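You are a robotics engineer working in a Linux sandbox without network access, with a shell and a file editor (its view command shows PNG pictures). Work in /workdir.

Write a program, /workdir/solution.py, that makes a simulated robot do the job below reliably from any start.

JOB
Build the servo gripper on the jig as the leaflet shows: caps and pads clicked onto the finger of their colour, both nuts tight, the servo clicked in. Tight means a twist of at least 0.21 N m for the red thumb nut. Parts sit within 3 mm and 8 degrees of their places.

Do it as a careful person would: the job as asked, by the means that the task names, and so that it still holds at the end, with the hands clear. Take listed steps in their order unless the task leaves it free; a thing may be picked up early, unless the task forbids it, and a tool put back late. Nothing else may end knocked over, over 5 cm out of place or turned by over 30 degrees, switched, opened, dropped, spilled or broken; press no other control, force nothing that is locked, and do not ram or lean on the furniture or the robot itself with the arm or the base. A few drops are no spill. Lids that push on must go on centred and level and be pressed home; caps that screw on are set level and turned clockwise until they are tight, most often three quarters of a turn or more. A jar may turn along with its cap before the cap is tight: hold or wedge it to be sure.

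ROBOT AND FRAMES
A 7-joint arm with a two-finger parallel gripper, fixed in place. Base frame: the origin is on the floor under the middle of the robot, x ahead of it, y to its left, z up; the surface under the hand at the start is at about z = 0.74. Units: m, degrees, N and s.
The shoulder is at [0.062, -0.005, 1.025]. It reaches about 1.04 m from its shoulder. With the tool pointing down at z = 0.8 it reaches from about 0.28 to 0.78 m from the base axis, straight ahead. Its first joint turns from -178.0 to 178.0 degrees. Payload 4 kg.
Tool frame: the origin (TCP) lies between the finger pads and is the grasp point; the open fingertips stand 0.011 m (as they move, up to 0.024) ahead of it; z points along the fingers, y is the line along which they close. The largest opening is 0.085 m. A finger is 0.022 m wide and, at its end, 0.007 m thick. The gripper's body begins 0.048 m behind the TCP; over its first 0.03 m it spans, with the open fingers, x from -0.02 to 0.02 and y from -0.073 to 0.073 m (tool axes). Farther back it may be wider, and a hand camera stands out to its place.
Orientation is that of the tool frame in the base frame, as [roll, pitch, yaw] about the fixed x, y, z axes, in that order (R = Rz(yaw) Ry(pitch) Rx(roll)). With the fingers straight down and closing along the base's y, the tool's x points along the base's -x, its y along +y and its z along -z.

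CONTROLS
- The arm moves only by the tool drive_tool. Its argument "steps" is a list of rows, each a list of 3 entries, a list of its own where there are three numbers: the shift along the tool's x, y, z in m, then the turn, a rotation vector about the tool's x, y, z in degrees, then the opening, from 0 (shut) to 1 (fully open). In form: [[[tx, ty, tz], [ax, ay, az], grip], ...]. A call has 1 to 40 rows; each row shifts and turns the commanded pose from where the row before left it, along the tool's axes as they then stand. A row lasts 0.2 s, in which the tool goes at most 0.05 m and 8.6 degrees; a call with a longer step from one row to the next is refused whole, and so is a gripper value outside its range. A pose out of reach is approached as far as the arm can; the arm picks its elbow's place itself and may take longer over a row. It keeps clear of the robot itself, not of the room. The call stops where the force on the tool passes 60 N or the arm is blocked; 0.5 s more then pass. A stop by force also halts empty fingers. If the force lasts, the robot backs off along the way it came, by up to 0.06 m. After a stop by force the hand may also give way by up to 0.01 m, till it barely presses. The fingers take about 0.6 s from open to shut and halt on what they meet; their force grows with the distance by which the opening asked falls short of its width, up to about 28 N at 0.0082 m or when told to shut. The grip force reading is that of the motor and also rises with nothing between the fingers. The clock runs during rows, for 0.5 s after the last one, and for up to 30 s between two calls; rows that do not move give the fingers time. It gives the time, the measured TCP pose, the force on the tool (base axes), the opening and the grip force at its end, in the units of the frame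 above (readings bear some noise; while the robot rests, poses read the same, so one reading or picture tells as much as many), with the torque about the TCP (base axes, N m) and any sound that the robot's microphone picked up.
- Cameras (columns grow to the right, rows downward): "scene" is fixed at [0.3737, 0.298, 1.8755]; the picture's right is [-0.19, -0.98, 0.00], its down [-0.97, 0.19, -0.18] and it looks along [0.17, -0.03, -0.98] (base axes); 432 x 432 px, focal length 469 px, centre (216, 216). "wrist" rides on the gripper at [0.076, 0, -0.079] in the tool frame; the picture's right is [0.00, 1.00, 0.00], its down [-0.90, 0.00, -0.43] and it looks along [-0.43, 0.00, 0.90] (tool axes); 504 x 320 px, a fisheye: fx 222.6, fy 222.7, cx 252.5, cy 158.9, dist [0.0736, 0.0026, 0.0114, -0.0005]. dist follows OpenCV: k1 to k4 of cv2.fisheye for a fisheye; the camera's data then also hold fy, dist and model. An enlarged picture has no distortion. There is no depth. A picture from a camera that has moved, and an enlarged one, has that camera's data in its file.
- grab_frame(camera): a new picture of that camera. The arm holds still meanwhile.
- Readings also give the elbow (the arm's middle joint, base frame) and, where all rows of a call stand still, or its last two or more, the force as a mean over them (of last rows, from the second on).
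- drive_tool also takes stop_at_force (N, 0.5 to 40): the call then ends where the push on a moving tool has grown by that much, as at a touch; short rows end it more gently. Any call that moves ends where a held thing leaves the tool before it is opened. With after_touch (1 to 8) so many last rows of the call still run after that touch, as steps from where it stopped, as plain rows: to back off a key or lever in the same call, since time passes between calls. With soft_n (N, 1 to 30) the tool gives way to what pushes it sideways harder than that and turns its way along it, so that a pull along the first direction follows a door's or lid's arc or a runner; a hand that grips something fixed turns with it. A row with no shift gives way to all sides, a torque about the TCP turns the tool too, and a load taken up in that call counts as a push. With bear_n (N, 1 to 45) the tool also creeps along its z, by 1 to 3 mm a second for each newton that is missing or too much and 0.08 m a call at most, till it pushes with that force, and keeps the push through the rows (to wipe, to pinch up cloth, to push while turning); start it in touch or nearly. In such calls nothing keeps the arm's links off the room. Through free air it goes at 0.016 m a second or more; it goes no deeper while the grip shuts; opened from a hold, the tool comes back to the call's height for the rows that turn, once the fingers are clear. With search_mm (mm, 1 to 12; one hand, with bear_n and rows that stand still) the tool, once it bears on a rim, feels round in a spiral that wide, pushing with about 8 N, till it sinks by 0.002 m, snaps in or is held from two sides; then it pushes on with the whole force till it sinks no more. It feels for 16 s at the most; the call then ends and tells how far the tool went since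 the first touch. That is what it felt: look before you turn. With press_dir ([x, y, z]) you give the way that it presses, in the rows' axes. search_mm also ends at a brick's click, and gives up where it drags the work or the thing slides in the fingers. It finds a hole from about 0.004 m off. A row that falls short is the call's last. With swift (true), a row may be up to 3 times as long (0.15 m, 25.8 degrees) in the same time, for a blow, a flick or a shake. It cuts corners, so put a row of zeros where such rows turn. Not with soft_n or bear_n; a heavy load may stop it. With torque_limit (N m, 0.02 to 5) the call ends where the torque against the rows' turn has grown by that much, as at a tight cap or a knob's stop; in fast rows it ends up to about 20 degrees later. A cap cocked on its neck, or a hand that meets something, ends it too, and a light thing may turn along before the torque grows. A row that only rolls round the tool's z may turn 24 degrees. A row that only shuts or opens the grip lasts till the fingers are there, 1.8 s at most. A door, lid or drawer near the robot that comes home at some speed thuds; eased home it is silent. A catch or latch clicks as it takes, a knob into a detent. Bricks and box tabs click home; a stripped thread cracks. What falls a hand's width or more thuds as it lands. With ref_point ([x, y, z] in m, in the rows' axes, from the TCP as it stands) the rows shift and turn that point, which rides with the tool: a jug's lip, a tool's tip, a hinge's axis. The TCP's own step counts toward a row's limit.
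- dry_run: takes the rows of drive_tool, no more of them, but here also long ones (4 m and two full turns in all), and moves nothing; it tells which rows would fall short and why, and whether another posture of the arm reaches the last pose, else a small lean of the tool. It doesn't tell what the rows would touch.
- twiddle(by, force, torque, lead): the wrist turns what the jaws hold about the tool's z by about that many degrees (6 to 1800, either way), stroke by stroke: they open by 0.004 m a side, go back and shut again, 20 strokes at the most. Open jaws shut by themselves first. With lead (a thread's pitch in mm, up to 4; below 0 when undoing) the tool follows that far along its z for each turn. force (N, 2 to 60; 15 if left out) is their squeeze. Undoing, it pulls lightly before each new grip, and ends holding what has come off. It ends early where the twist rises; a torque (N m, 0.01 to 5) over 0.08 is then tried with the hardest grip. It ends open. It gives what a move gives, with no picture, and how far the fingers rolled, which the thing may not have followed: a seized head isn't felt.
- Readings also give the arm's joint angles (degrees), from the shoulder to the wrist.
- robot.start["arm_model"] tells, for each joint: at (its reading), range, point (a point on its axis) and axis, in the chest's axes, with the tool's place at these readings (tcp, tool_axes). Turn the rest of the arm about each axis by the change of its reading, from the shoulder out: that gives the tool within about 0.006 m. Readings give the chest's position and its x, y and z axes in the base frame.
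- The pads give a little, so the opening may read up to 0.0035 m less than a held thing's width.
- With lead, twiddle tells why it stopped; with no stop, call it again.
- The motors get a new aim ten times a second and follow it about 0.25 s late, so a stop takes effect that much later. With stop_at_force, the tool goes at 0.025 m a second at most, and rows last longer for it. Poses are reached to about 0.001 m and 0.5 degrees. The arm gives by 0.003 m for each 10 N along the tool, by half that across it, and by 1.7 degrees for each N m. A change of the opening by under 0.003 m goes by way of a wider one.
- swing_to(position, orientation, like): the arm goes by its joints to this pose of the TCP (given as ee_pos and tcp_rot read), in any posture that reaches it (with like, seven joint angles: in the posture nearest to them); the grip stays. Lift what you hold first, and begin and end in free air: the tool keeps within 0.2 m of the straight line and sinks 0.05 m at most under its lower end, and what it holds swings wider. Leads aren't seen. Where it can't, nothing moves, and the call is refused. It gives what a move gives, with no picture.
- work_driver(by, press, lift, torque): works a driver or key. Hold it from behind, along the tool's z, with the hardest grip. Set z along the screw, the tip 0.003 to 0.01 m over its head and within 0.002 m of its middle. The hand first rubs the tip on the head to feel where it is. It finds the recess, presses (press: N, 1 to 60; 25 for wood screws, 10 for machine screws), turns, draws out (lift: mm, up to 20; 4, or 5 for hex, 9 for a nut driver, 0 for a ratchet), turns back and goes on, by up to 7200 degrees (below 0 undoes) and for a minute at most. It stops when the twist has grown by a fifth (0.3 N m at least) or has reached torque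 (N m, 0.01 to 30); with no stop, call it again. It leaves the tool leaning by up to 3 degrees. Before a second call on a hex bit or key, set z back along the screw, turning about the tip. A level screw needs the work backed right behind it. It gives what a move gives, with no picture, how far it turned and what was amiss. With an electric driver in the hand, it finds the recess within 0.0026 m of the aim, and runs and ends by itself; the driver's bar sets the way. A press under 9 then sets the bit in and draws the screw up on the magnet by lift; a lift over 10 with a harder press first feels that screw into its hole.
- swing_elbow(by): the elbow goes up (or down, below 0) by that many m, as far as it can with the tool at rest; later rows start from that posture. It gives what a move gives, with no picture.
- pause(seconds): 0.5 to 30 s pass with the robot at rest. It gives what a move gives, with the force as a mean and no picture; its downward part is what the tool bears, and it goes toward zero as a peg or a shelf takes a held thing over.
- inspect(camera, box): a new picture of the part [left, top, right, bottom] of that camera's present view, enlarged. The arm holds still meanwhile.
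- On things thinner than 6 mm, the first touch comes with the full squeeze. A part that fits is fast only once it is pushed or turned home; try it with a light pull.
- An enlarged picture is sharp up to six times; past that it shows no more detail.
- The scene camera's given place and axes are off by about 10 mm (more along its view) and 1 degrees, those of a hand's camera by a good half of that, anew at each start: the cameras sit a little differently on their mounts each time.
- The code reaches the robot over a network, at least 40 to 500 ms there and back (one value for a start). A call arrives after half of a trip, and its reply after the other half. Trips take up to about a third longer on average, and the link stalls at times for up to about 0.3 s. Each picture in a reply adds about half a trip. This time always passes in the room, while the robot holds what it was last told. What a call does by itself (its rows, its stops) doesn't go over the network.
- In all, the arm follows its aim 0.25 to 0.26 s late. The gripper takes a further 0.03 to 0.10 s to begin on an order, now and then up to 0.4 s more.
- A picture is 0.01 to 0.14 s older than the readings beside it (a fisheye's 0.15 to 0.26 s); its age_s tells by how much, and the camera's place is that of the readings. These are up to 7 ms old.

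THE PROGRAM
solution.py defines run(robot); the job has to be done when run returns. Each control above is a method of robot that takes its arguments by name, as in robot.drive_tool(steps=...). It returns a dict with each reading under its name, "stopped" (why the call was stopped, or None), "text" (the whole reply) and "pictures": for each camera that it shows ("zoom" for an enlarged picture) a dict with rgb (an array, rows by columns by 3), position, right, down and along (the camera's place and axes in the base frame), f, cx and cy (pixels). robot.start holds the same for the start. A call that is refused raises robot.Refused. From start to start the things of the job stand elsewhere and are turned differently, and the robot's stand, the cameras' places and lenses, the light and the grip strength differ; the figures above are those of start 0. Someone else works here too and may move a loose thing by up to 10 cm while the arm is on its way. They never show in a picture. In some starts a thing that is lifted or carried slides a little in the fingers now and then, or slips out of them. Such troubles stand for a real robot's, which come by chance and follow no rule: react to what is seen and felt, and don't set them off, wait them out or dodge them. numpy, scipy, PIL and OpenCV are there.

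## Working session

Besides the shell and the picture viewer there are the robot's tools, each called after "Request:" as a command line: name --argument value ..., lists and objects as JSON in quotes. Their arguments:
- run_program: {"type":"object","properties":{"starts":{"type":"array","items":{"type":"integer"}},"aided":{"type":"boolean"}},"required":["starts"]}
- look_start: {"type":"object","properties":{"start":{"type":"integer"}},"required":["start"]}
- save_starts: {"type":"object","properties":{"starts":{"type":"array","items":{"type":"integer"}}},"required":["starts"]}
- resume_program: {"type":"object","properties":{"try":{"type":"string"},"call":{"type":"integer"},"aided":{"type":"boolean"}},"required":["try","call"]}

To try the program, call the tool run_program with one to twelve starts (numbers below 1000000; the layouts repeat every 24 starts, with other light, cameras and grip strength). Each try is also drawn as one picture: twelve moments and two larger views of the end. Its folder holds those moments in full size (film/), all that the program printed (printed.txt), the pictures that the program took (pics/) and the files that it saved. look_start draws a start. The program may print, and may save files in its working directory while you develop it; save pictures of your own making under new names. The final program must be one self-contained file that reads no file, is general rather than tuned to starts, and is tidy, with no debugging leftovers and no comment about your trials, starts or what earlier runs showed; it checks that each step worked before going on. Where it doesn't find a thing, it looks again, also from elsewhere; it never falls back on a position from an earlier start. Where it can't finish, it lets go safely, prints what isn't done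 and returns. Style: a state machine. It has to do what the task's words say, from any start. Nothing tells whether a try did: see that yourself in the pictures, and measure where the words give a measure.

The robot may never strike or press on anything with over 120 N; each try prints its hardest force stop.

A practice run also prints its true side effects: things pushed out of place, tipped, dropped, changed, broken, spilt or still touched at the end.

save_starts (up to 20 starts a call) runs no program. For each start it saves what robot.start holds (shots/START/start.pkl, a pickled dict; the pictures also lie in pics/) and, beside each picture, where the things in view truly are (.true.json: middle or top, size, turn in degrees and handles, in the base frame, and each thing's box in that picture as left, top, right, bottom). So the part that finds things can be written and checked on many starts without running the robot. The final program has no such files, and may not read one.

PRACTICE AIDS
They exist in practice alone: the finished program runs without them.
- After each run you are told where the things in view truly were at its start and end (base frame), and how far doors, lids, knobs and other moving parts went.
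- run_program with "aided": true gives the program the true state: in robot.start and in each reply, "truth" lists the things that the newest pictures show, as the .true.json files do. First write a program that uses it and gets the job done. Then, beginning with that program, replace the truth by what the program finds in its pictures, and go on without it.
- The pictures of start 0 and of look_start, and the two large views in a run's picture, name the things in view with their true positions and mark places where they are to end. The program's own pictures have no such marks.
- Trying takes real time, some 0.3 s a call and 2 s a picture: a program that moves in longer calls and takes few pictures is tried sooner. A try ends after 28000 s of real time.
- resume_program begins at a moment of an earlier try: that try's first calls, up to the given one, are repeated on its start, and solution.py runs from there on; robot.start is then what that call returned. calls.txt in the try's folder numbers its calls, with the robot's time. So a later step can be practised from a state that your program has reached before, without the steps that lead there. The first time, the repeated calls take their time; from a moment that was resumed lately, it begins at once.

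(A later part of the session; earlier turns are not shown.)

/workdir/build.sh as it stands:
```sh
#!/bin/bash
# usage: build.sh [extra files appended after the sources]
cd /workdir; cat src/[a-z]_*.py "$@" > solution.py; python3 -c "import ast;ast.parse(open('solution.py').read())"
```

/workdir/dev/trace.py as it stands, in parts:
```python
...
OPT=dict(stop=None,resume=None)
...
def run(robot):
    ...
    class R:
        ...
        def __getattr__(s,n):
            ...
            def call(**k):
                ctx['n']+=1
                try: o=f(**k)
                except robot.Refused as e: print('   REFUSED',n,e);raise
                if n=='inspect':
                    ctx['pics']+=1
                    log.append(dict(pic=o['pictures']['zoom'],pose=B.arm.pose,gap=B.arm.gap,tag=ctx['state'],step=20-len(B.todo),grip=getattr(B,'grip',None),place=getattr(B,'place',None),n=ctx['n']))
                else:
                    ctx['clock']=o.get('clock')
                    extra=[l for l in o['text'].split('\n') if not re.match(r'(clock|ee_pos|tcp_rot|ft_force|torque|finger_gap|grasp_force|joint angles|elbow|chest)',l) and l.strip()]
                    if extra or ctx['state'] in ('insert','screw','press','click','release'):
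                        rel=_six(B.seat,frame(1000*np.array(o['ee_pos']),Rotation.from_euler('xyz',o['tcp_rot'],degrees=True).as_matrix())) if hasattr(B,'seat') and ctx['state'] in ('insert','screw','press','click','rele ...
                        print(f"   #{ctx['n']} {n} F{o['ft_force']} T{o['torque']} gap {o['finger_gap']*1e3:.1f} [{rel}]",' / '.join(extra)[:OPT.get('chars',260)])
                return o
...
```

```bash
cd /workdir && cat src/d_cam.py src/f_see.py
```

```text
# ---------------------------------------------------------------- the hand camera

def given_pose(picture):
    axes = np.array([picture["right"], picture["down"], picture["along"]]).T
    return frame(1000 * np.array(picture["position"]), Rotation.from_matrix(axes).as_matrix())


def hand_hulls(gap):
    """Convex point sets, in the tool's frame, that enclose the fingers and the hand's body."""
    tip, half = tip_depth(gap), gap / 2
    pad = [(x, y, z) for x in (-11, 11) for y, z in ((half, tip), (half + 7, tip), (half + 8, tip - 16),
                                                     (half, tip - 38), (half + 20, tip - 38))]
    links = [(x, y, z) for x in (-20, 20) for y, z in ((half, tip - 40), (half + 32, tip - 40),
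                                                       (5, -50), (74, -50), (5, -70), (74, -70))]
    body = [(x, y, z) for x in (-38, 38) for y in (-45, 45) for z in (-50, -70)]
    return [np.array(points, float) * (1, side, 1) for points in (pad, links) for side in (1, -1)] + [np.array(body)]


class View:
    """An enlarged picture, with the camera's corrected pose and that of the tool."""

    def __init__(self, picture, camera):
        self.rgb = np.asarray(picture["rgb"], np.float32)
        self.level = np.log(self.rgb + 20)
        self.shape = self.rgb.shape[:2]
        self.hands = {}
        self.given = given_pose(picture)
        self.given_focal = picture["f"]
        self.centre = np.array([picture["cx"], picture["cy"]]) - 0.5
        self.tool = self.given @ inverse(camera.mount)
        self.gap = camera.arm.gap
        self.correct(camera.error)

    def correct(self, error):
        self.pose = self.given @ nudge(error)
        self.eye = self.pose[:3, 3]
        self.focal = self.given_focal * (1 + error[6] / 100)

    def project(self, points):
        local = (np.asarray(points, float) - self.eye) @ self.pose[:3, :3]
        return local[..., :2] / np.maximum(local[..., 2:], 1) * self.focal + self.centre

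    def ground(self, pixels, z):
        """Where the rays of these pixels meet the height z."""
        pixels = np.atleast_2d(pixels)
        rays = at_height((pixels - self.centre) / self.focal, 1) @ self.pose[:3, :3].T
        return self.eye + rays * ((z - self.eye[2]) / np.minimum(rays[:, 2], -0.05))[:, None]

    def scale(self, point):
        """Pixels per mm at a point."""
        return self.focal / max(1, (point - self.eye) @ self.pose[:3, 2])

    def holds(self, pixels, margin=0):
        return ((pixels >= margin) & (pixels <= np.array(self.shape[::-1]) - 1 - margin)).all(-1)

    def sample(self, image, pixels, outside=0):
        pixels = np.asarray(pixels, np.float32)
        return cv2.remap(image, pixels[..., 0], pixels[..., 1], cv2.INTER_LINEAR, borderValue=[outside] * 3)

    def pick(self, mask, pixels):
        """The mask at these pixels; False outside the picture."""
        column, row = np.clip(np.rint(pixels), 0, np.array(self.shape[::-1]) - 1).astype(int).T
        return mask[row, column] & self.holds(pixels)

    def paint(self, hulls, grow=0):
        """The mask of some convex point sets."""
        mask = np.zeros(self.shape, np.uint8)
        for points in hulls:
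            pixels = np.clip(np.rint(self.project(points)), -20000, 20000).astype(np.int32)
            cv2.fillConvexPoly(mask, cv2.convexHull(pixels), 1)
        return grown(mask, grow)

    def hand(self, grow=0):
        if grow not in self.hands:
            self.hands[grow] = self.paint([carry(self.tool, hull) for hull in hand_hulls(self.gap)], grow)
        return self.hands[grow]

    def profiles(self, image, points, normals, reach):
        """Image values across the edges through the points, every half pixel up to reach on either side."""
        pixels = self.project(points)
        ways = self.project(points + 0.1 * normals[:, 1]) - pixels
        ways /= np.linalg.norm(ways, axis=1)[:, None] + 1e-9
        across = np.c_[ways[:, 1], -ways[:, 0]]
        across *= np.where(((self.project(points + 0.1 * normals[:, 0]) - pixels) * across).sum(1) < 0, -1, 1)[:, None]
        offsets = np.arange(-round(2 * reach), round(2 * reach) + 1) / 2
        grid = pixels[:, None] + offsets[:, None] * across[:, None]
        values = sum(self.sample(image, grid + side * ways[:, None]) for side in (-1, 0, 1)) / 3
        return pixels, across, offsets, values, self.holds(grid, 1).all(1)


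def grown(mask, pixels):
    size = 2 * int(round(abs(pixels))) + 1
    kernel = cv2.getStructuringElement(cv2.MORPH_ELLIPSE, (size, size))
    return (cv2.dilate if pixels > 0 else cv2.erode)(mask.astype(np.uint8), kernel) > 0


def peaks(strength, offsets, weights=1.0):
    """For each profile: the offset of its best peak, and that peak's strength (0 if there is none)."""
    middle = strength[:, 1:-1]
    tops = np.where((middle >= strength[:, :-2]) & (middle > strength[:, 2:]), middle, 0)
    best = np.argmax(tops * (weights * np.ones_like(strength))[:, 1:-1], 1)
    rows = np.arange(len(best))
    a, b, c = (strength[rows, best + k] for k in range(3))
    return offsets[best + 1] + np.clip(0.25 * (a - c) / (a - 2 * b + c - 1e-9), -0.5, 0.5), tops[rows, best]


class Camera:
    """The hand camera. error: its true pose against the given one, and its focal error in per cent."""

    def __init__(self, robot, arm):
        self.robot, self.arm = robot, arm
        self.lens = robot.start["pictures"]["wrist"]
        self.mounts = [inverse(arm.pose) @ given_pose(self.lens)]
        self.mount = self.mounts[0]
        self.error = np.zeros(7)

    def average_mount(self, view):
        self.mounts.append(inverse(self.arm.pose) @ view.given)
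        rotation = Rotation.from_matrix([m[:3, :3] for m in self.mounts[1:]]).mean().as_matrix()
        self.mount = frame(np.mean([m[:3, 3] for m in self.mounts[1:]], 0), rotation)

    def enlarge(self, corners):
        reply = self.robot.inspect(camera="wrist", box=[int(c) for c in corners])
        return View(reply["pictures"]["zoom"], self)

    def wide(self, half_width):
        """A picture of what lies clear of the fingers."""
        middle = self.lens["cx"]
        return self.enlarge([middle - half_width, 0, middle + half_width, self.lens["cy"] + 45])

    def look(self, points):
        """A picture that takes in the points."""
        local = carry(inverse(self.arm.pose @ self.mount @ nudge(self.error)), points)
        radius = np.linalg.norm(local[:, :2], axis=1) + 1e-9
        angle = np.arctan2(radius, local[:, 2])
        bent = angle * (1 + sum(k * angle ** (2 * i + 2) for i, k in enumerate(self.lens["dist"])))
        pixels = local[:, :2] * (self.lens["f"] * bent / radius)[:, None] + (self.lens["cx"], self.lens["cy"])
        size = np.array(self.lens["rgb"].shape[1::-1])
        middle = np.clip((pixels.min(0) + pixels.max(0)) / 2, 40, size - 40)
        half = np.clip(np.abs(pixels - middle).max(0), 40, 190)
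        return self.enlarge(np.r_[np.maximum(middle - half, 0), np.minimum(middle + half, size)])

    def pose_to_see(self, point, distance, yaw, lean=0.0, slant=20.0):
        """The tool pose that has the point at a distance from the camera, slant degrees off the tool's axis."""
        rotation = pointing_down(yaw, lean)
        ray = np.array([-np.sin(np.radians(slant)), 0, np.cos(np.radians(slant))])
        return frame(point - rotation @ (distance * ray + self.mount[:3, 3]), rotation)



# ---------------------------------------------------------------- finding parts by colour and shape

HUES = {"red": (-22, 25), "orange": (-62, -22), "brass": (-100, -62), "green": (-170, -115), "blue": (95, 150)}


@dataclass(eq=False)
class Thing:
    """A part and where it was last seen."""
    kind: Kind
    pose: np.ndarray
    score: float = 1.0

    @property
    def centre(self):
        return carry(self.pose, self.kind.middle)

    @property
    def rank(self):
        """Of two parts seen in one place, the larger is the likelier: the other may be a piece of it."""
        return self.score + 0.004 * min(self.kind.radius, 75)

    def overlaps(self, other):
        small, large = sorted((self, other), key=lambda thing: thing.kind.radius)
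        points = carry(inverse(large.pose) @ small.pose, small.kind.cloud)
        return (large.kind.top(points) > 0).mean() > 0.15

    def mask(self, view):
        image = np.zeros(view.shape, np.uint8)
        for solid in self.kind.solids:
            for z in np.linspace(solid.low, solid.high, 2 + int((solid.high - solid.low) / 3)):
                pixels = view.project(carry(self.pose, at_height(solid.outline, z)))
                cv2.fillPoly(image, [np.clip(np.rint(pixels), -20000, 20000).astype(np.int32)], 1)
        return image > 0


def tints(view, blur):
    """Red and blue against green, and the brightness, all as logarithms."""
    level = np.log(cv2.GaussianBlur(view.rgb, (0, 0), blur) + 6)
    return level[..., ::2] - level[..., 1:2], level.mean(2)


class Palette:
    """Sorts pixels by colour, with the jig as the standard of white."""

    def __init__(self, view, jig):
        tint, level = tints(view, 1.5)
        hand = view.hand(10)
        zones = [view.paint([carry(jig, at_height(box((0, 30), 105 + d, 135 + d), 0))]) & ~hand for d in (-6, 15, 50)]
        self.white = np.median(tint[zones[0]], 0)
        around = zones[2] & ~zones[1] & (np.abs((tint - self.white).mean(2) + 0.1) < 0.06)
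        self.table = np.median(tint[around], 0) - self.white
        self.level = np.median(level[around])

    def sort(self, view):
        tint, level = tints(view, 0.8)
        tint -= self.white
        hue = np.degrees(np.arctan2(tint[..., 1], tint[..., 0]))
        strength = np.linalg.norm(tint, axis=2)
        masks = {name: (hue > low) & (hue <= high) & (strength > (0.42 if name == "green" else 0.33))
                 for name, (low, high) in HUES.items()}
        share = tint @ self.table / (self.table @ self.table)
        aside = np.linalg.norm(tint - share[..., None] * self.table, axis=2)
        table = (share > 0.55) & (aside < 0.09) & ~masks["green"]
        if table.mean() > 0.05:
            self.level = np.median(level[table])
        grey = (strength < 0.3) & ~(table & (level > self.level - 0.9))
        masks["black"] = grey & (level < self.level - 0.45)
        masks["white"] = grey & ~masks["black"] & (share < 0.55) & (aside < 0.09)
        masks["table"] = table & ~masks["black"]
        return masks


def silhouette(kind, pose, eye, cell, size):
    """The outline that a part hides of the table, seen from the eye, on a grid round its middle."""
    image = np.zeros((size, size), np.uint8)
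    centre = carry(pose, kind.middle)[:2]
    for solid in kind.solids if kind is not SPACER else [Solid(SPACER.outline, 12, 12)]:
        if solid.colour != "":
            for z in np.linspace(solid.low, solid.high, 2 + int((solid.high - solid.low) / 4)):
                points = carry(pose, at_height(solid.outline, z))
                ground = eye[:2] + (points[:, :2] - eye[:2]) * ((eye[2] - pose[2, 3]) / (eye[2] - points[:, 2:]))
                cv2.fillPoly(image, [np.rint(16 * ((ground - centre) / cell + size // 2)).astype(np.int32)], 1, shift=4)
    return image


def match_shape(view, kind, mask, seen, spot, reach):
    """The pose within reach of a spot on the table at which the part best fills the mask, and how well."""
    cell = float(np.clip(kind.radius / 20, 0.7, 2.0))
    slope = np.linalg.norm(spot[:2] - view.eye[:2]) / (view.eye[2] - spot[2] - kind.height)
    half, span = int((1.1 * kind.radius + slope * kind.height + 5) / cell), int(reach / cell) + 1
    steps = cell * np.arange(-half - span, half + span + 1)
    pixels = view.project(np.dstack([*np.meshgrid(steps, steps), np.zeros((len(steps),) * 2)]) + spot)
    known = view.sample(seen.astype(np.float32), pixels)
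    filled = view.sample((mask & seen).astype(np.float32), pixels)

    def at(yaw):
        pose = flat(*spot, yaw) @ flat(*-kind.middle)
        shape = silhouette(kind, pose, view.eye, cell, 2 * half + 1)
        ring = grown(shape, 4 / cell) & ~grown(shape, 1)
        inside, shown, outside = (cv2.matchTemplate(image, zone.astype(np.float32), cv2.TM_CCORR) / zone.sum()
                                  for image, zone in ((filled, shape), (known, shape), (filled, ring)))
        score = inside + 0.3 * (1 - shown) - outside
        row, column = np.unravel_index(score.argmax(), score.shape)
        return score.max(), yaw, flat(cell * (column - span), cell * (row - span), 0) @ pose

    if kind.period < 90:
        return at(0)[::2]
    stride = 8 if kind.radius > 30 else 15
    best = max(map(at, np.arange(0, kind.period, stride)), key=lambda found: found[0])
    return max(map(at, best[1] + stride * np.linspace(-0.5, 0.5, 5)), key=lambda found: found[0])[::2]


def blobs_like(view, masks, seen, kind):
    """Patches of the part's colour and roughly its size that the table surrounds: mask, patch and its spot."""
    mask = masks[kind.colour] & seen
    if kind.colour == "black":
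        mask |= masks["white"] & seen
    elif kind in FINGERS.values():
        gap = min(15, 9 * view.focal / (view.eye[2] - TABLE_Z))
        mask |= grown(grown(mask, gap), -gap) & ~masks["table"] & seen
    count, labels, stats, middles = cv2.connectedComponentsWithStats(mask.astype(np.uint8))
    area = cv2.contourArea(kind.outline.astype(np.float32))
    for label in np.flatnonzero(stats[1:, cv2.CC_STAT_AREA] > 25) + 1:
        spot = np.r_[view.ground(middles[label], TABLE_Z + kind.height / 2)[0, :2], TABLE_Z]
        scale, blob = view.scale(spot), labels == label
        if scale < 0.35 or not 0.35 < (blob & masks[kind.colour]).sum() / scale ** 2 / area < 5:
            continue
        near = grown(blob, min(2 * scale, 4))
        border = grown(near, min(4 * scale, 10)) & ~near & seen
        cut = near[[0, -1]].any() or near[:, [0, -1]].any() or (near & view.hand(6)).any()
        if (border & masks["table"]).sum() > 0.3 * border.sum() and not (cut and kind.radius < 40):
            yield mask, blob, spot


def with_horn(view, masks, thing):
    """The servo, turned so that its white horn is where the picture has it; None if it has none."""
    horn = SERVO.solids[1]
    poses = [thing.pose, thing.pose @ flat(0, 0, 0, 180)]
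    shares = [view.pick(masks["white"], view.project(carry(pose, along(horn.outline, horn.high, 2)[0] * (0.6, 1, 1)))).mean()
              for pose in poses]
    return Thing(SERVO, poses[np.argmax(shares)], thing.score + 0.1) if max(shares) > 0.5 else None


def find_things(view, masks, seen):
    """The parts that stand on the table, as far as the picture shows them."""
    found = []
    for kind in KINDS:
        for mask, blob, spot in blobs_like(view, masks, seen, kind):
            score, pose = match_shape(view, kind, mask, seen, spot, 6 + 0.4 * kind.radius)
            thing = Thing(kind, pose, score)
            thing = with_horn(view, masks, thing) if kind is SERVO else thing
            if thing and thing.score > 0.68:
                found.append((thing, blob))
    things, taken = [], np.zeros(view.shape, bool)
    for thing, blob in sorted(found, key=lambda pair: -pair[0].rank):
        shape = thing.mask(view)
        if (shape & taken).sum() < 0.4 * shape.sum():
            things.append(thing)
            taken |= grown(shape, 2)
    return things


# ---------------------------------------------------------------- measuring a part by its edges

ON_TABLE = (5, 5, 0.01, 0.01, 0.01, 5)


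def model_edges(view, kind, pose, metal=False):
    """Points of the part's edges that the camera can see, with their normals and directions, in its frame."""
    eye = carry(inverse(pose), view.eye)
    spacing = float(np.clip(kind.radius / 20, 0.8, 3))
    edges = [along(outline, z, min(spacing, 1.2)) for outline, z in kind.rims]
    for solid in kind.solids:
        if solid.colour != "" or metal or solid is kind.solids[0]:
            top, normals = along(solid.outline, solid.high, spacing)
            side = (solid.high - solid.low) * ((eye - top) * normals).sum(1) / (eye[2] - solid.high)
            plain = (side < 0) | (side > 1.5)
            edges.append((top[plain], normals[plain]))
            if solid.colour != "":
                edges.append((at_height(top[side > 0, :2], solid.low), normals[side > 0]))
    points, normals = (np.vstack(part) for part in zip(*edges))
    rays = (eye - points) / (eye - points)[:, 2:]
    way = (points + 0.4 * normals)[:, None] + np.arange(1, kind.height + 1)[:, None] * rays[:, None]
    free = (kind.top(way) < way[..., 2] + 0.01).all(1)
    world = carry(pose, points)
    between = np.abs(carry(inverse(view.tool), world)[:, 1]) < view.gap / 2 - 1
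    in_hand = between & (carry(inverse(view.tool), world)[:, 2] < tip_depth(view.gap) + 15)
    pixels = view.project(world)
    free &= view.holds(pixels, 3) & (in_hand | ~view.pick(view.hand(4), pixels))
    return points[free], np.stack([normals, np.cross((0, 0, 1), normals)], 1)[free]


def edge_scores(view, kind, poses, blur, metal=False):
    """For each pose: how strongly the picture has edges where the part would have them."""
    points, normals = model_edges(view, kind, poses[len(poses) // 2], metal)
    if len(points) < 10:
        return np.zeros(len(poses))
    sigma = max(0.8, blur * view.scale(poses[0][:3, 3]))
    image = cv2.GaussianBlur(view.level, (0, 0), sigma) * sigma
    first = poses[len(poses) // 2]
    ways = view.project(carry(first, points + 0.1 * normals[:, 1])) - view.project(carry(first, points))
    ways /= np.linalg.norm(ways, axis=1)[:, None] + 1e-9
    pixels = view.project(points @ poses[:, :3, :3].transpose(0, 2, 1) + poses[:, None, :3, 3])
    across, down = (view.sample(np.gradient(image, axis=axis), pixels) for axis in (1, 0))
    strength = np.linalg.norm(across * ways[:, 1:] - down * ways[:, :1], axis=2)
    return (strength / (strength + 0.06)).mean(1)


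def fit_edges(view, kind, pose, spread, pivot=None, reaches=(1.0, 0.6)):
    """Fits a part's pose to the picture's edges. spread: how far it may shift and turn about the pivot's axes.

    Returns the pose and the share of the edges that were found.
    """
    pivot = pose @ flat(*kind.middle) if pivot is None else pivot
    local, spread, x, share = inverse(pivot) @ pose, np.array(spread, float), np.zeros(6), 0.0
    for reach in reaches:
        points, normals = model_edges(view, kind, pose)
        if len(points) < 12:
            return pose, 0.0
        scale = view.scale(carry(pose, kind.middle))
        pixels, across, offsets, values, inside = view.profiles(
            view.level, carry(pose, points), normals @ pose[:3, :3].T, reach * scale + 3)
        slope = np.linalg.norm(ndimage.gaussian_filter1d(values, 2, axis=1, order=1, mode="nearest"), axis=2)
        offset, strength = peaks(slope[:, 3:-3], offsets[3:-3], 1 / (1 + (offsets[3:-3] / (reach * scale + 1)) ** 2))
        good = inside & (strength > 0.008)
        found, weight = pixels + offset[:, None] * across, np.minimum(strength / 0.03, 1) * good

        def misses(x):
            return ((view.project(carry(pivot @ nudge(x * spread) @ local, points)) - found) * across).sum(1) / scale

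        for _ in range(4):
            robust = np.sqrt(weight / (1 + (misses(x) / (reach / 4)) ** 2) * 30 / len(points)) / 0.12
            x = least_squares(lambda x: np.r_[robust * misses(x), x], x, max_nfev=3).x
        pose = pivot @ nudge(x * spread) @ local
        share = (good & (np.abs(misses(x)) < 0.25 + 0.5 / scale)).sum() / max(inside.sum(), 1)
    return pose, share


def best_of(view, kind, pivot, pose, steps, blur):
    """The pose, among those that the steps about the pivot lead to, that the picture's edges favour."""
    moves = np.tile(np.eye(4), (len(steps), 1, 1))
    moves[:, :3, 3], moves[:, :3, :3] = steps[:, :3], Rotation.from_rotvec(steps[:, 3:], degrees=True).as_matrix()
    poses = pivot @ moves @ (inverse(pivot) @ pose)
    return poses[np.argmax(edge_scores(view, kind, poses, blur))]


def locate(view, kind, pose, reach=3.0):
    """The exact pose of a level part that is near the given one, and the share of its edges found."""
    shifts = np.linspace(-reach, reach, 2 * int(reach / 0.6) + 1)
    swing = kind.period / 2 if kind.period < 90 else min(12, 50 * reach / kind.radius)
    yaws = np.linspace(-swing, swing, 2 * int(swing * kind.radius / 40) + 1)
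    pose = best_of(view, kind, pose @ flat(*kind.middle), pose, lattice(shifts, shifts, 0, 0, 0, yaws), 0.4)
    return fit_edges(view, kind, pose, ON_TABLE)


def settle(view, thing):
    """Measures a part on the table; a plate may lie either way round."""
    fits = [locate(view, thing.kind, thing.pose @ flat(0, 0, 0, yaw))
            for yaw in ((0, 180) if thing.kind in (PALM, COVER) else (0,))]
    return max(fits, key=lambda fit: edge_scores(view, thing.kind, fit[0][None], 0.3, metal=True)[0])


def held_pose(view, kind, grip):
    """Where a part sits in the fingers, against the tool, and the share of its edges found."""
    pivot = view.tool @ flat(0, 0, tip_depth(view.gap) - 5)
    spin = 8 if 0 < kind.period < 90 else 1
    pose = view.tool @ grip
    steps = lattice(np.arange(-2, 2.1, 0.5), (-0.5, 0, 0.5), 0, 0, (-1, 0, 1), np.linspace(-spin, spin, 9))
    pose, share = fit_edges(view, kind, best_of(view, kind, pivot, pose, steps, 0.35), (2, 0.5, 0.4, 0.5, 1, spin), pivot)
    return inverse(view.tool) @ pose, share
```

```bash
cd /workdir && grep -v "joints allow\|mean force" runs/009_start0/printed.txt | cut -c1-220 | head -150; tail -3 runs/009_start0/calls.txt
```

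```text
  find_jig call 0
  calibrate call 3
  survey call 18
== step 0 palm call 37 clock 58.5 real 97 q [-5. 19.  6. 92. -4. 42.  3.]
    settle pic13 share 0.93 score 0.90 at -161.70 -60.97 moved 1.4
  pick builds=True cost 0.7 lean 0 twist -23 open 66 hold [0 0]
    held_pose pic14 share 0.86 mid-shift(tool) 0.69 -0.12 0.66 turn -0.30 -0.10 -0.18 gap 55.8
    locate pic15 share 0.52 off -0.32 -0.17 0.00 0.00 -0.00 0.14
== step 1 green finger call 56 clock 115.8 real 154 q [ 23.  45.  10.  81.  -9.  54. -11.]
    settle pic16 share 0.81 score 0.90 at -391.87 27.84 moved 2.1
  pick builds=False cost 27.8 lean 22 twist -37 open 37 hold [ 0 33]
  park call 64
    settle pic17 share 0.89 score 0.85 at -189.21 14.69 moved 1.7
  pick builds=True cost 1.5 lean 0 twist 4 open 30 hold [ 0 33]
    held_pose pic18 share 0.91 mid-shift(tool) 1.01 -0.46 0.77 turn 0.51 -0.21 -0.17 gap 20.1
    locate pic19 share 0.83 off 0.71 -0.06 -0.00 0.00 0.00 0.24
== step 2 orange finger call 88 clock 171.9 real 235 q [ 25.  54.   4.  59.  -3.  66. -22.]
    settle pic20 share 0.93 score 0.90 at 171.95 -83.19 moved 0.3
  pick builds=True cost 1.0 lean 0 twist 34 open 30 hold [-10.  64.]
    held_pose pic21 share 0.81 mid-shift(tool) 2.22 -0.46 -0.02 turn -0.28 -1.50 0.20 gap 20.0
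    locate pic22 share 0.87 off -0.09 -0.68 -0.00 0.00 -0.00 -0.23
== step 3 green gear arm call 107 clock 202.3 real 285 q [ 5. 52. -7. 65.  5. 62. 24.]
    settle pic23 share 0.79 score 0.91 at -251.08 145.45 moved 1.0
  pick builds=False cost 22.7 lean 22 twist -20 open 28 hold [-29.  14.]
  park call 115
    settle pic24 share 0.85 score 0.86 at -180.32 29.83 moved 1.4
  pick builds=True cost 1.0 lean 0 twist -20 open 28 hold [-29.  14.]
    held_pose pic25 share 0.76 mid-shift(tool) -0.18 -0.29 0.08 turn -0.16 -0.26 -0.14 gap 18.1
    locate pic26 share 0.86 off 0.05 -0.55 0.00 -0.00 -0.00 -0.17
== step 4 orange gear arm call 139 clock 257.7 real 363 q [ 16.  47. -12.  74.  10.  59.  36.]
    settle pic27 share 0.84 score 0.89 at 152.52 133.27 moved 1.1
  pick builds=True cost 1.8 lean 0 twist 30 open 28 hold [29. 14.]
    held_pose pic28 share 0.89 mid-shift(tool) 1.93 -0.17 0.05 turn 0.09 0.05 -0.26 gap 17.7
    locate pic29 share 0.92 off -0.06 -0.34 0.00 -0.00 0.00 -0.41
== step 5 pinion call 158 clock 289.9 real 405 q [ 24.  44.  20.  82. -16.  57. -66.]
    settle pic30 share 0.83 score 0.72 at 375.04 -51.14 moved 1.7
  pick builds=True cost 0.1 lean 0 twist 7 open 24 hold [0 0]
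    held_pose pic31 share 0.80 mid-shift(tool) 2.42 -0.28 -0.02 turn -0.01 0.97 -0.21 gap 14.0
    locate pic32 share 0.83 off -0.13 0.45 0.00 -0.00 -0.00 -0.64
== step 6 link call 177 clock 322.2 real 451 q [16. 39. -3. 87.  2. 54.  4.]
    settle pic33 share 0.78 score 0.84 at 262.11 64.04 moved 0.9
  pick builds=True cost 2.7 lean 0 twist 90 open 28 hold [0 0]
    held_pose pic34 share 0.86 mid-shift(tool) 2.42 -0.44 0.52 turn -0.22 0.58 -0.10 gap 17.7
    locate pic35 share 0.83 off -0.75 -0.39 -0.00 -0.00 0.00 -0.10
== step 7 link call 196 clock 353.7 real 509 q [ 15.  54. -12.  60.  11.  68.  38.]
    settle pic36 share 0.82 score 0.88 at -378.07 206.32 moved 2.0
  pick builds=False cost 40.2 lean 52 twist 34 open 57 hold [0 0]
  park call 204
    settle pic37 share 0.73 score 0.83 at -163.93 34.08 moved 1.1
  pick builds=True cost 2.0 lean 0 twist -46 open 28 hold [0 0]
    held_pose pic38 share 0.77 mid-shift(tool) 0.11 -0.23 0.52 turn 0.17 0.14 -0.28 gap 17.9
    locate pic39 share 0.89 off -0.58 0.53 -0.00 -0.00 0.00 -0.20
== step 8 green pad call 228 clock 412.1 real 603 q [ -10.   59.  -50.   68. -136.  -72.   77.]
END done 8 calls 228 pics 40 real 603
226 410.8 s drive_tool
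227 412.1 s drive_tool
228 412.2 s inspect
```

View /workdir/runs/009_start0/film.png

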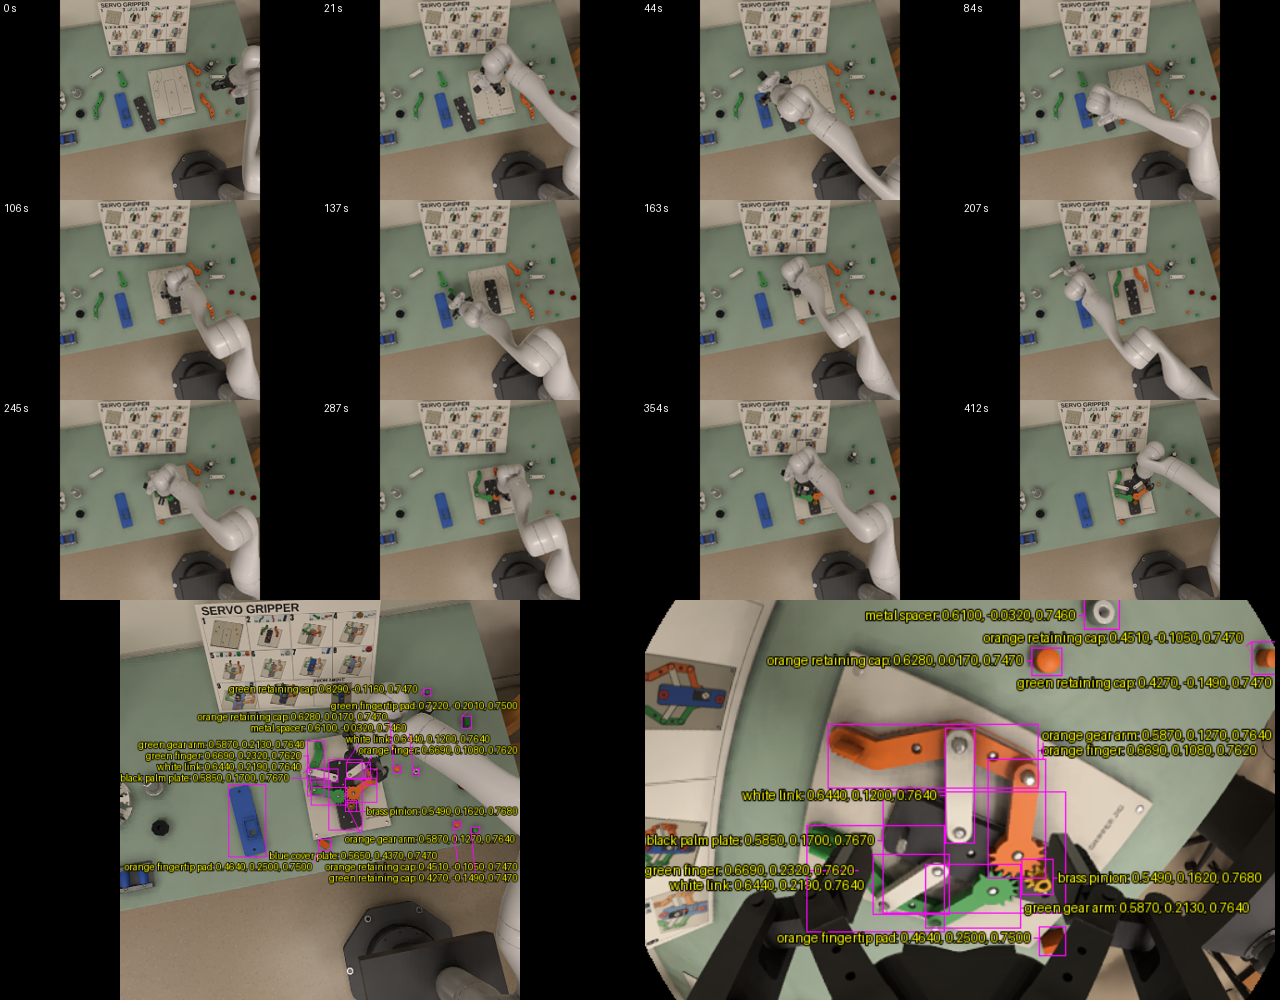

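```bash
cd /workdir && grep "^   #" runs/009_start0/printed.txt | sed -e 's/ *\/* *mean force: \[[^]]*\]//; s/ *\/* *joints allow a turn about the tool.s z of: \[[^]]*\]//' | awk '{ if ($0 !~ /\[\] *$/) print }' | cut -c1-250 | head -60
```

```text
   #49 drive_tool F[-0.4, -0.1, -1.4] T[0.04, -0.05, -0.02] gap 55.8 [-1.00 0.89 -10.74 -0.30 0.11 -0.01]
   #50 drive_tool F[1.5, 0.7, 1.1] T[0.11, 0.1, -0.11] gap 55.8 [-0.51 0.91 -6.44 0.10 0.01 0.19]
   #51 drive_tool F[2.8, 1.6, 1.4] T[-0.03, 0.27, 0.02] gap 55.8 [-0.12 0.15 0.06 -0.10 -0.09 -0.01]
   #52 drive_tool F[1.5, 2.5, -1.3] T[0.02, 0.06, -0.01] gap 55.8 [-0.12 0.14 -0.04 -0.10 -0.09 -0.01]
   #53 drive_tool F[0.4, 0.7, -0.4] T[0.0, 0.01, 0.02] gap 66.3 [-1.02 1.05 0.06 -0.10 -0.09 -0.01]
   #54 drive_tool F[-0.1, 0.6, -0.1] T[-0.02, -0.03, -0.01] gap 66.3 [0.58 0.23 -60.64 -0.10 0.01 -0.01]
   #67 drive_tool F[-0.7, 0.1, 0.1] T[-0.01, 0.01, 0.02] gap 19.9 [] / stopped in row 4: the force on the tool changed by as much as was asked; the commanded pose now lies on the row's line, as far along as the tool got
   #81 drive_tool F[0.1, 0.5, -0.4] T[0.01, 0.01, 0.0] gap 20.1 [-0.12 0.78 -9.25 0.11 -0.21 0.40]
   #82 drive_tool F[0.3, 0.2, 1.8] T[0.07, 0.04, -0.01] gap 20.1 [0.17 0.66 -6.35 0.11 -0.21 0.40]
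   #83 drive_tool F[2.2, 1.5, 1.7] T[-0.02, -0.04, 0.11] gap 20.1 [0.35 0.41 -0.55 0.21 -0.01 0.20]
   #84 drive_tool F[2.9, 1.8, -1.3] T[0.06, -0.06, 0.11] gap 20.1 [0.35 0.41 -0.85 0.21 -0.11 0.10]
   #85 drive_tool F[0.4, 0.6, -0.2] T[-0.02, -0.01, 0.01] gap 30.4 [0.35 0.51 -0.55 0.31 -0.11 0.10]
   #86 drive_tool F[0.2, 0.3, 0.3] T[-0.01, 0.01, 0.03] gap 30.4 [-1.33 1.74 -60.85 -0.19 -0.01 0.10]
   #100 drive_tool F[-0.9, 0.1, -0.2] T[0.0, 0.03, -0.01] gap 20.0 [-1.78 0.69 -10.21 0.02 -0.01 -0.02]
   #101 drive_tool F[0.5, 1.1, -0.2] T[0.03, 0.0, -0.11] gap 20.0 [-0.72 -0.27 -4.88 0.12 -0.01 0.08]
   #102 drive_tool F[1.1, 1.9, 3.6] T[-0.01, 0.2, -0.04] gap 20.0 [-0.90 -0.17 -0.38 0.22 -0.30 0.08]
   #103 drive_tool F[-0.3, 1.7, 0.5] T[0.0, 0.09, -0.02] gap 20.0 [-0.98 -0.23 -0.48 0.12 -0.21 0.08]
   #104 drive_tool F[-0.7, -0.6, 0.1] T[0.06, 0.0, 0.02] gap 30.5 [-1.28 0.18 -0.09 0.12 -0.11 0.08]
   #105 drive_tool F[1.0, -0.4, 0.0] T[0.01, 0.02, 0.01] gap 30.5 [0.46 1.08 -61.67 0.12 -0.11 0.08]
   #132 drive_tool F[-0.6, 0.6, -0.2] T[0.0, -0.03, 0.02] gap 18.1 [-0.96 -0.56 -19.02 -0.16 -0.36 0.16]
   #133 drive_tool F[1.0, 0.5, -0.1] T[-0.01, -0.03, 0.01] gap 18.1 [-1.05 0.03 -13.72 0.04 0.14 0.16]
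   #134 drive_tool F[1.2, -0.8, 2.8] T[-0.07, 0.04, 0.0] gap 18.1 [-0.56 -0.40 -0.02 -0.16 0.04 0.16]
   #135 drive_tool F[2.5, -0.1, -0.2] T[-0.04, -0.07, 0.01] gap 18.1 [-0.56 -0.40 -0.02 -0.16 0.04 0.16]
   #136 drive_tool F[0.4, -0.5, 1.0] T[0.02, 0.0, 0.02] gap 28.2 [-0.88 -1.58 0.28 -0.06 0.04 0.16]
   #137 drive_tool F[-0.5, 0.2, 0.2] T[0.01, -0.01, -0.02] gap 28.2 [-0.80 -1.22 -59.82 -0.16 0.14 0.16]
   #151 drive_tool F[-0.4, -0.9, -0.3] T[0.01, 0.0, 0.04] gap 17.7 [-0.07 1.54 -17.18 -0.01 0.15 0.34]
   #152 drive_tool F[2.8, 0.9, 0.2] T[-0.02, -0.05, 0.08] gap 17.7 [0.13 0.63 -13.98 0.09 0.15 0.34]
   #153 drive_tool F[-0.2, 0.2, 3.6] T[0.07, 0.06, -0.01] gap 17.7 [0.19 0.52 -0.28 0.09 -0.05 0.34]
   #154 drive_tool F[0.2, 0.8, 0.7] T[0.01, 0.01, -0.03] gap 17.7 [0.19 0.52 -0.38 -0.01 0.05 0.44]
   #155 drive_tool F[0.4, -0.2, -0.2] T[0.0, -0.04, -0.01] gap 28.4 [0.14 0.61 -0.28 -0.01 0.05 0.44]
   #156 drive_tool F[-0.4, -1.2, 0.0] T[0.01, 0.01, 0.01] gap 28.4 [1.40 1.20 -60.78 0.09 0.15 0.44]
   #170 drive_tool F[0.0, 0.1, -1.3] T[0.02, -0.04, 0.0] gap 14.0 [-2.10 -0.09 -18.23 -0.00 -0.03 0.19]
   #171 drive_tool F[-0.4, 0.6, -0.3] T[0.05, -0.01, 0.02] gap 14.0 [-1.45 -0.16 -14.14 -0.10 -0.03 0.19]
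   #172 drive_tool F[2.7, -1.1, 4.8] T[-0.02, -0.08, 0.01] gap 14.0 [-0.50 -0.50 0.34 -0.20 0.27 0.19]
   #173 drive_tool F[3.7, -0.2, 2.0] T[0.0, -0.11, -0.02] gap 14.0 [-0.64 -0.45 0.34 -0.10 0.27 0.19]
   #174 drive_tool F[0.4, 0.3, 0.5] T[-0.01, -0.01, 0.01] gap 24.1 [-1.75 0.14 1.56 0.20 -0.13 0.09]
   #175 drive_tool F[-0.2, -0.5, 0.0] T[-0.01, -0.03, 0.0] gap 24.1 [-2.33 -0.65 -59.54 0.20 -0.03 0.09]
   #189 drive_tool F[0.0, 0.6, 0.0] T[0.0, -0.04, 0.0] gap 17.7 [-0.91 0.22 -18.87 -0.22 0.18 -0.10]
   #190 drive_tool F[2.2, 1.0, 0.0] T[0.01, -0.08, -0.1] gap 17.7 [-0.75 -0.48 -14.67 -0.12 -0.02 0.20]
   #191 drive_tool F[-1.7, 0.0, 5.5] T[0.23, -0.06, 0.08] gap 17.7 [-0.81 0.33 -0.47 -0.02 0.38 -0.00]
   #192 drive_tool F[0.0, 1.8, 0.9] T[0.07, -0.03, -0.02] gap 17.7 [-0.85 0.24 -0.57 -0.12 0.08 0.10]
   #193 drive_tool F[0.3, 1.0, 0.2] T[0.02, 0.01, 0.05] gap 28.5 [-1.73 1.20 -0.47 -0.02 0.08 0.10]
   #194 drive_tool F[-0.8, 0.8, -0.5] T[0.0, 0.01, -0.02] gap 28.5 [-0.94 0.65 -60.58 -0.12 0.18 0.10]
   #207 drive_tool F[0.4, -0.4, 1.2] T[-0.01, -0.02, -0.03] gap 18.0 [] / stopped in row 4: the force on the tool changed by as much as was asked; the commanded pose now lies on the row's line, as far along as the tool got
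   #221 drive_tool F[-0.1, -1.1, -0.1] T[-0.01, 0.01, 0.0] gap 17.9 [0.19 1.52 -19.70 -0.03 0.04 0.12]
   #222 drive_tool F[1.1, -0.8, 0.6] T[-0.03, -0.01, 0.01] gap 17.9 [0.42 1.05 -14.80 -0.03 0.14 0.12]
   #223 drive_tool F[-1.8, -0.1, 4.3] T[0.03, 0.01, 0.01] gap 17.9 [1.12 0.76 0.60 0.07 -0.06 0.12]
   #224 drive_tool F[0.5, -1.1, 0.4] T[0.04, 0.02, 0.02] gap 17.9 [1.12 0.76 0.50 -0.03 -0.06 0.12]
   #225 drive_tool F[0.3, -0.1, 0.2] T[-0.03, 0.04, 0.0] gap 28.3 [1.08 0.85 0.60 -0.03 0.04 0.12]
   #226 drive_tool F[0.9, -0.8, -0.4] T[0.0, 0.03, 0.04] gap 28.3 [-0.23 1.15 -59.40 0.07 0.04 0.12]
```

```bash
cd /workdir && python3 - <<'E'
import re
s=open('dev/trace.py').read()
s=s.replace("|elbow|chest)'","|elbow|chest|mean force|joints allow)'")
open('dev/trace.py','w').write(s)
E
cat > dev/opt.py <<'E'
STATES='find_jig calibrate survey search choose approach pick park carry_over align insert click press screw release check finish lost recover give_up'.split()
OPT.update(resume='/workdir/runs/009_start0/snap8.pkl',chars=400)
E
./build.sh dev/trace.py
```

```text
(no output)
```

Request:
resume_program --try "009_start0" --call 228

```text
start 0: the program crashed; ended at 410 s after 0 calls; force stops 0; side effects: none; picture: runs/010_start0/film.png
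truly, at the start (base frame, m): black palm plate middle [0.524, 0.331, 0.759], turned -77.0 degrees; orange finger middle [0.503, -0.003, 0.754], turned -93.0 degrees; orange gear arm middle [0.719, 0.017, 0.745], turned 7.0 degrees; white link middle [0.65, -0.093, 0.745], turned -99.0 degrees; green finger middle [0.612, 0.562, 0.754], turned -94.0 degrees; green gear arm middle [0.73, 0.421, 0.745], turned -143.0 degrees; white link middle [0.79, 0.548, 0.745], turned 115.0 degrees; brass pinion middle [0.535, -0.206, 0.749], turned -95.0 degrees; blue cover plate middle [0.565, 0.437, 0.747], turned -85.0 degrees; metal spacer middle [0.732, -0.114, 0.746], turned -107.0 degrees; metal spacer middle [0.61, -0.032, 0.746], turned -174.0 degrees; orange retaining cap middle [0.628, 0.017, 0.747], turned 168.0 degrees; orange retaining cap middle [0.451, -0.105, 0.747], turned 32.0 degrees; orange fingertip pad middle [0.464, 0.25, 0.75], turned -45.0 degrees; green retaining cap middle [0.427, -0.149, 0.747], turned 113.0 degrees; green retaining cap middle [0.829, -0.116, 0.747], turned 62.0 degrees
truly, at the end (base frame, m): black palm plate middle [0.585, 0.17, 0.767], turned -90.0 degrees; orange finger middle [0.669, 0.107, 0.762], turned -90.0 degrees; orange gear arm middle [0.587, 0.126, 0.764], turned -90.0 degrees; white link middle [0.644, 0.219, 0.764], turned -115.0 degrees; green finger middle [0.669, 0.232, 0.762], turned -90.0 degrees; green gear arm middle [0.587, 0.213, 0.764], turned -90.0 degrees; white link middle [0.841, 0.519, 0.745], turned 110.0 degrees; brass pinion middle [0.549, 0.162, 0.768], turned -54.0 degrees; blue cover plate middle [0.565, 0.437, 0.747], turned -85.0 degrees; metal spacer middle [0.61, -0.032, 0.746], turned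 -174.0 degrees; orange retaining cap middle [0.628, 0.017, 0.747], turned 168.0 degrees; orange retaining cap middle [0.451, -0.105, 0.747], turned 32.0 degrees; orange fingertip pad middle [0.464, 0.25, 0.75], turned -45.0 degrees; green retaining cap middle [0.427, -0.149, 0.747], turned 113.0 degrees; green retaining cap middle [0.829, -0.116, 0.747], turned 62.0 degrees; green fingertip pad middle [0.722, -0.201, 0.75], turned -100.0 degrees
Traceback (most recent call last):
  File "solution.py", line 1570, in run
    B=Builder(R());G=globals()
  File "solution.py", line 1336, in __init__
    self.camera = Camera(robot, self.arm)
                  ~~~~~~^^^^^^^^^^^^^^^^^
  File "solution.py", line 616, in __init__
    self.lens = robot.start["pictures"]["wrist"]
                ~~~~~~~~~~~~~~~~~~~~~~~^^^^^^^^^
KeyError: 'wrist'
```

View /workdir/runs/010_start0/film.png

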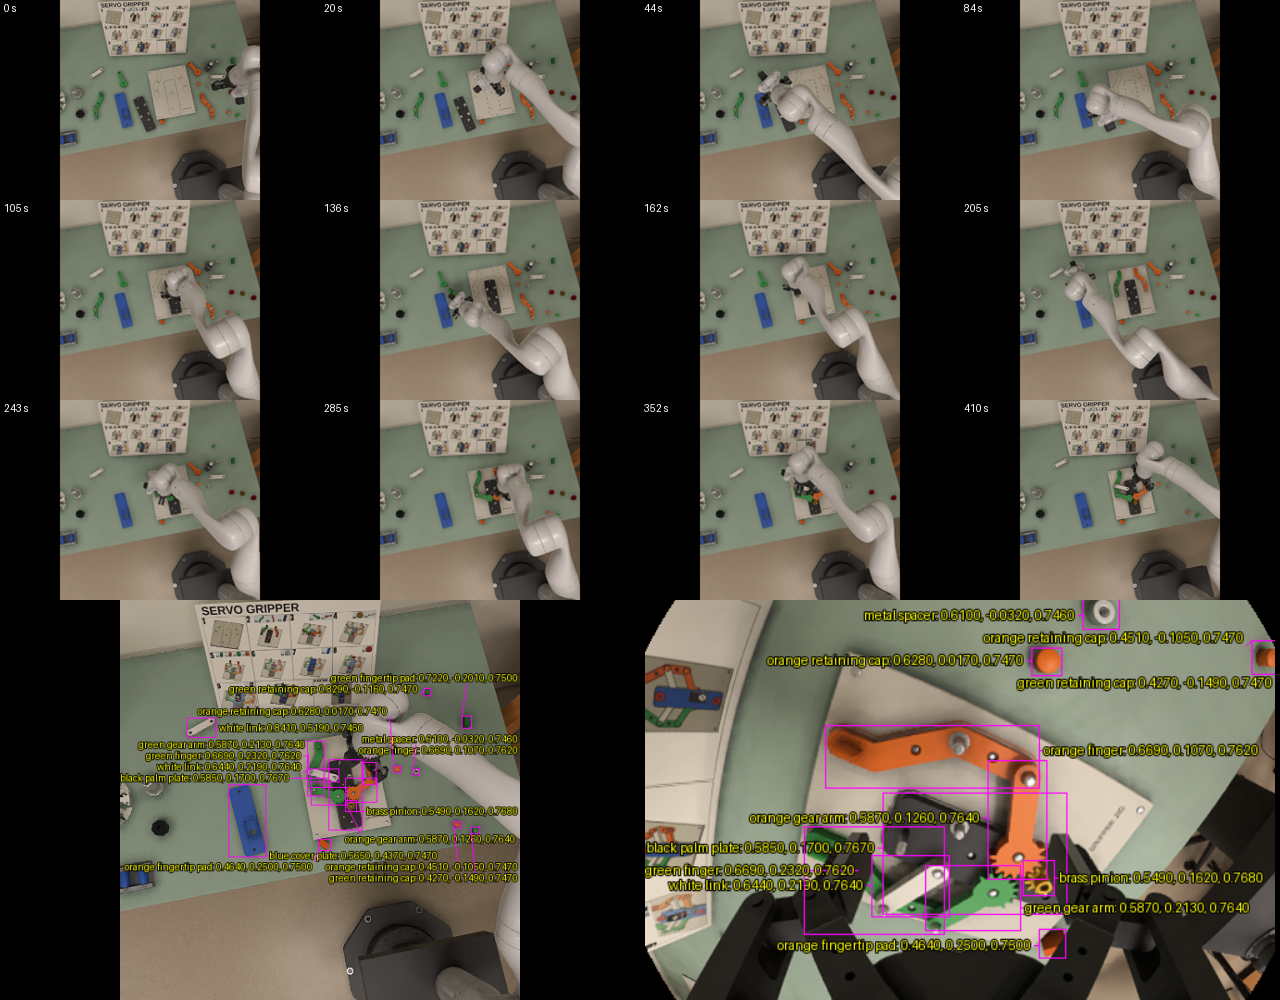

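```bash
cd /workdir && ls runs/010_start0 shots shots/0; head -3 runs/010_start0/calls.txt; tail -32 runs/010_start0/calls.txt | tr '\n' ';'; echo; tail -32 runs/009_start0/calls.txt | tr '\n' ';'
```

```text
runs/010_start0:
calls.txt
film
film.png
pics
printed.txt
solution.py

shots:
0
1
10
11
2
3
4
5
6
7
8
9

shots/0:
pics
start.pkl
1 8.8 s swing_to
2 8.8 s inspect
3 10.7 s inspect
197 356.0 s drive_tool;198 357.2 s pause;199 357.3 s inspect;200 359.6 s drive_tool;201 363.1 s drive_tool;202 364.3 s drive_tool;203 365.6 s drive_tool;204 366.9 s drive_tool;205 371.7 s drive_tool;206 373.3 s drive_tool;207 374.7 s drive_tool;208 375.8 s drive_tool;209 377.5 s drive_tool;210 381.7 s drive_tool;211 382.9 s pause;212 383.0 s inspect;213 386.4 s drive_tool;214 389.9 s drive_tool;215 390.9 s drive_tool;216 392.0 s drive_tool;217 393.2 s drive_tool;218 396.7 s drive_tool;219 397.9 s pause;220 398.1 s inspect;221 400.1 s drive_tool;222 401.7 s drive_tool;223 404.2 s drive_tool;224 405.2 s drive_tool;225 406.4 s drive_tool;226 408.3 s drive_tool;227 409.6 s drive_tool;228 409.7 s inspect;
197 357.9 s drive_tool;198 359.1 s pause;199 359.2 s inspect;200 361.5 s drive_tool;201 365.0 s drive_tool;202 366.2 s drive_tool;203 368.0 s drive_tool;204 369.3 s drive_tool;205 374.0 s drive_tool;206 375.7 s drive_tool;207 377.2 s drive_tool;208 378.3 s drive_tool;209 379.9 s drive_tool;210 384.2 s drive_tool;211 385.3 s pause;212 385.5 s inspect;213 388.9 s drive_tool;214 392.3 s drive_tool;215 393.4 s drive_tool;216 394.6 s drive_tool;217 395.9 s drive_tool;218 399.5 s drive_tool;219 400.6 s pause;220 400.8 s inspect;221 402.8 s drive_tool;222 404.5 s drive_tool;223 406.9 s drive_tool;224 407.9 s drive_tool;225 409.0 s drive_tool;226 410.8 s drive_tool;227 412.1 s drive_tool;228 412.2 s inspect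;
```

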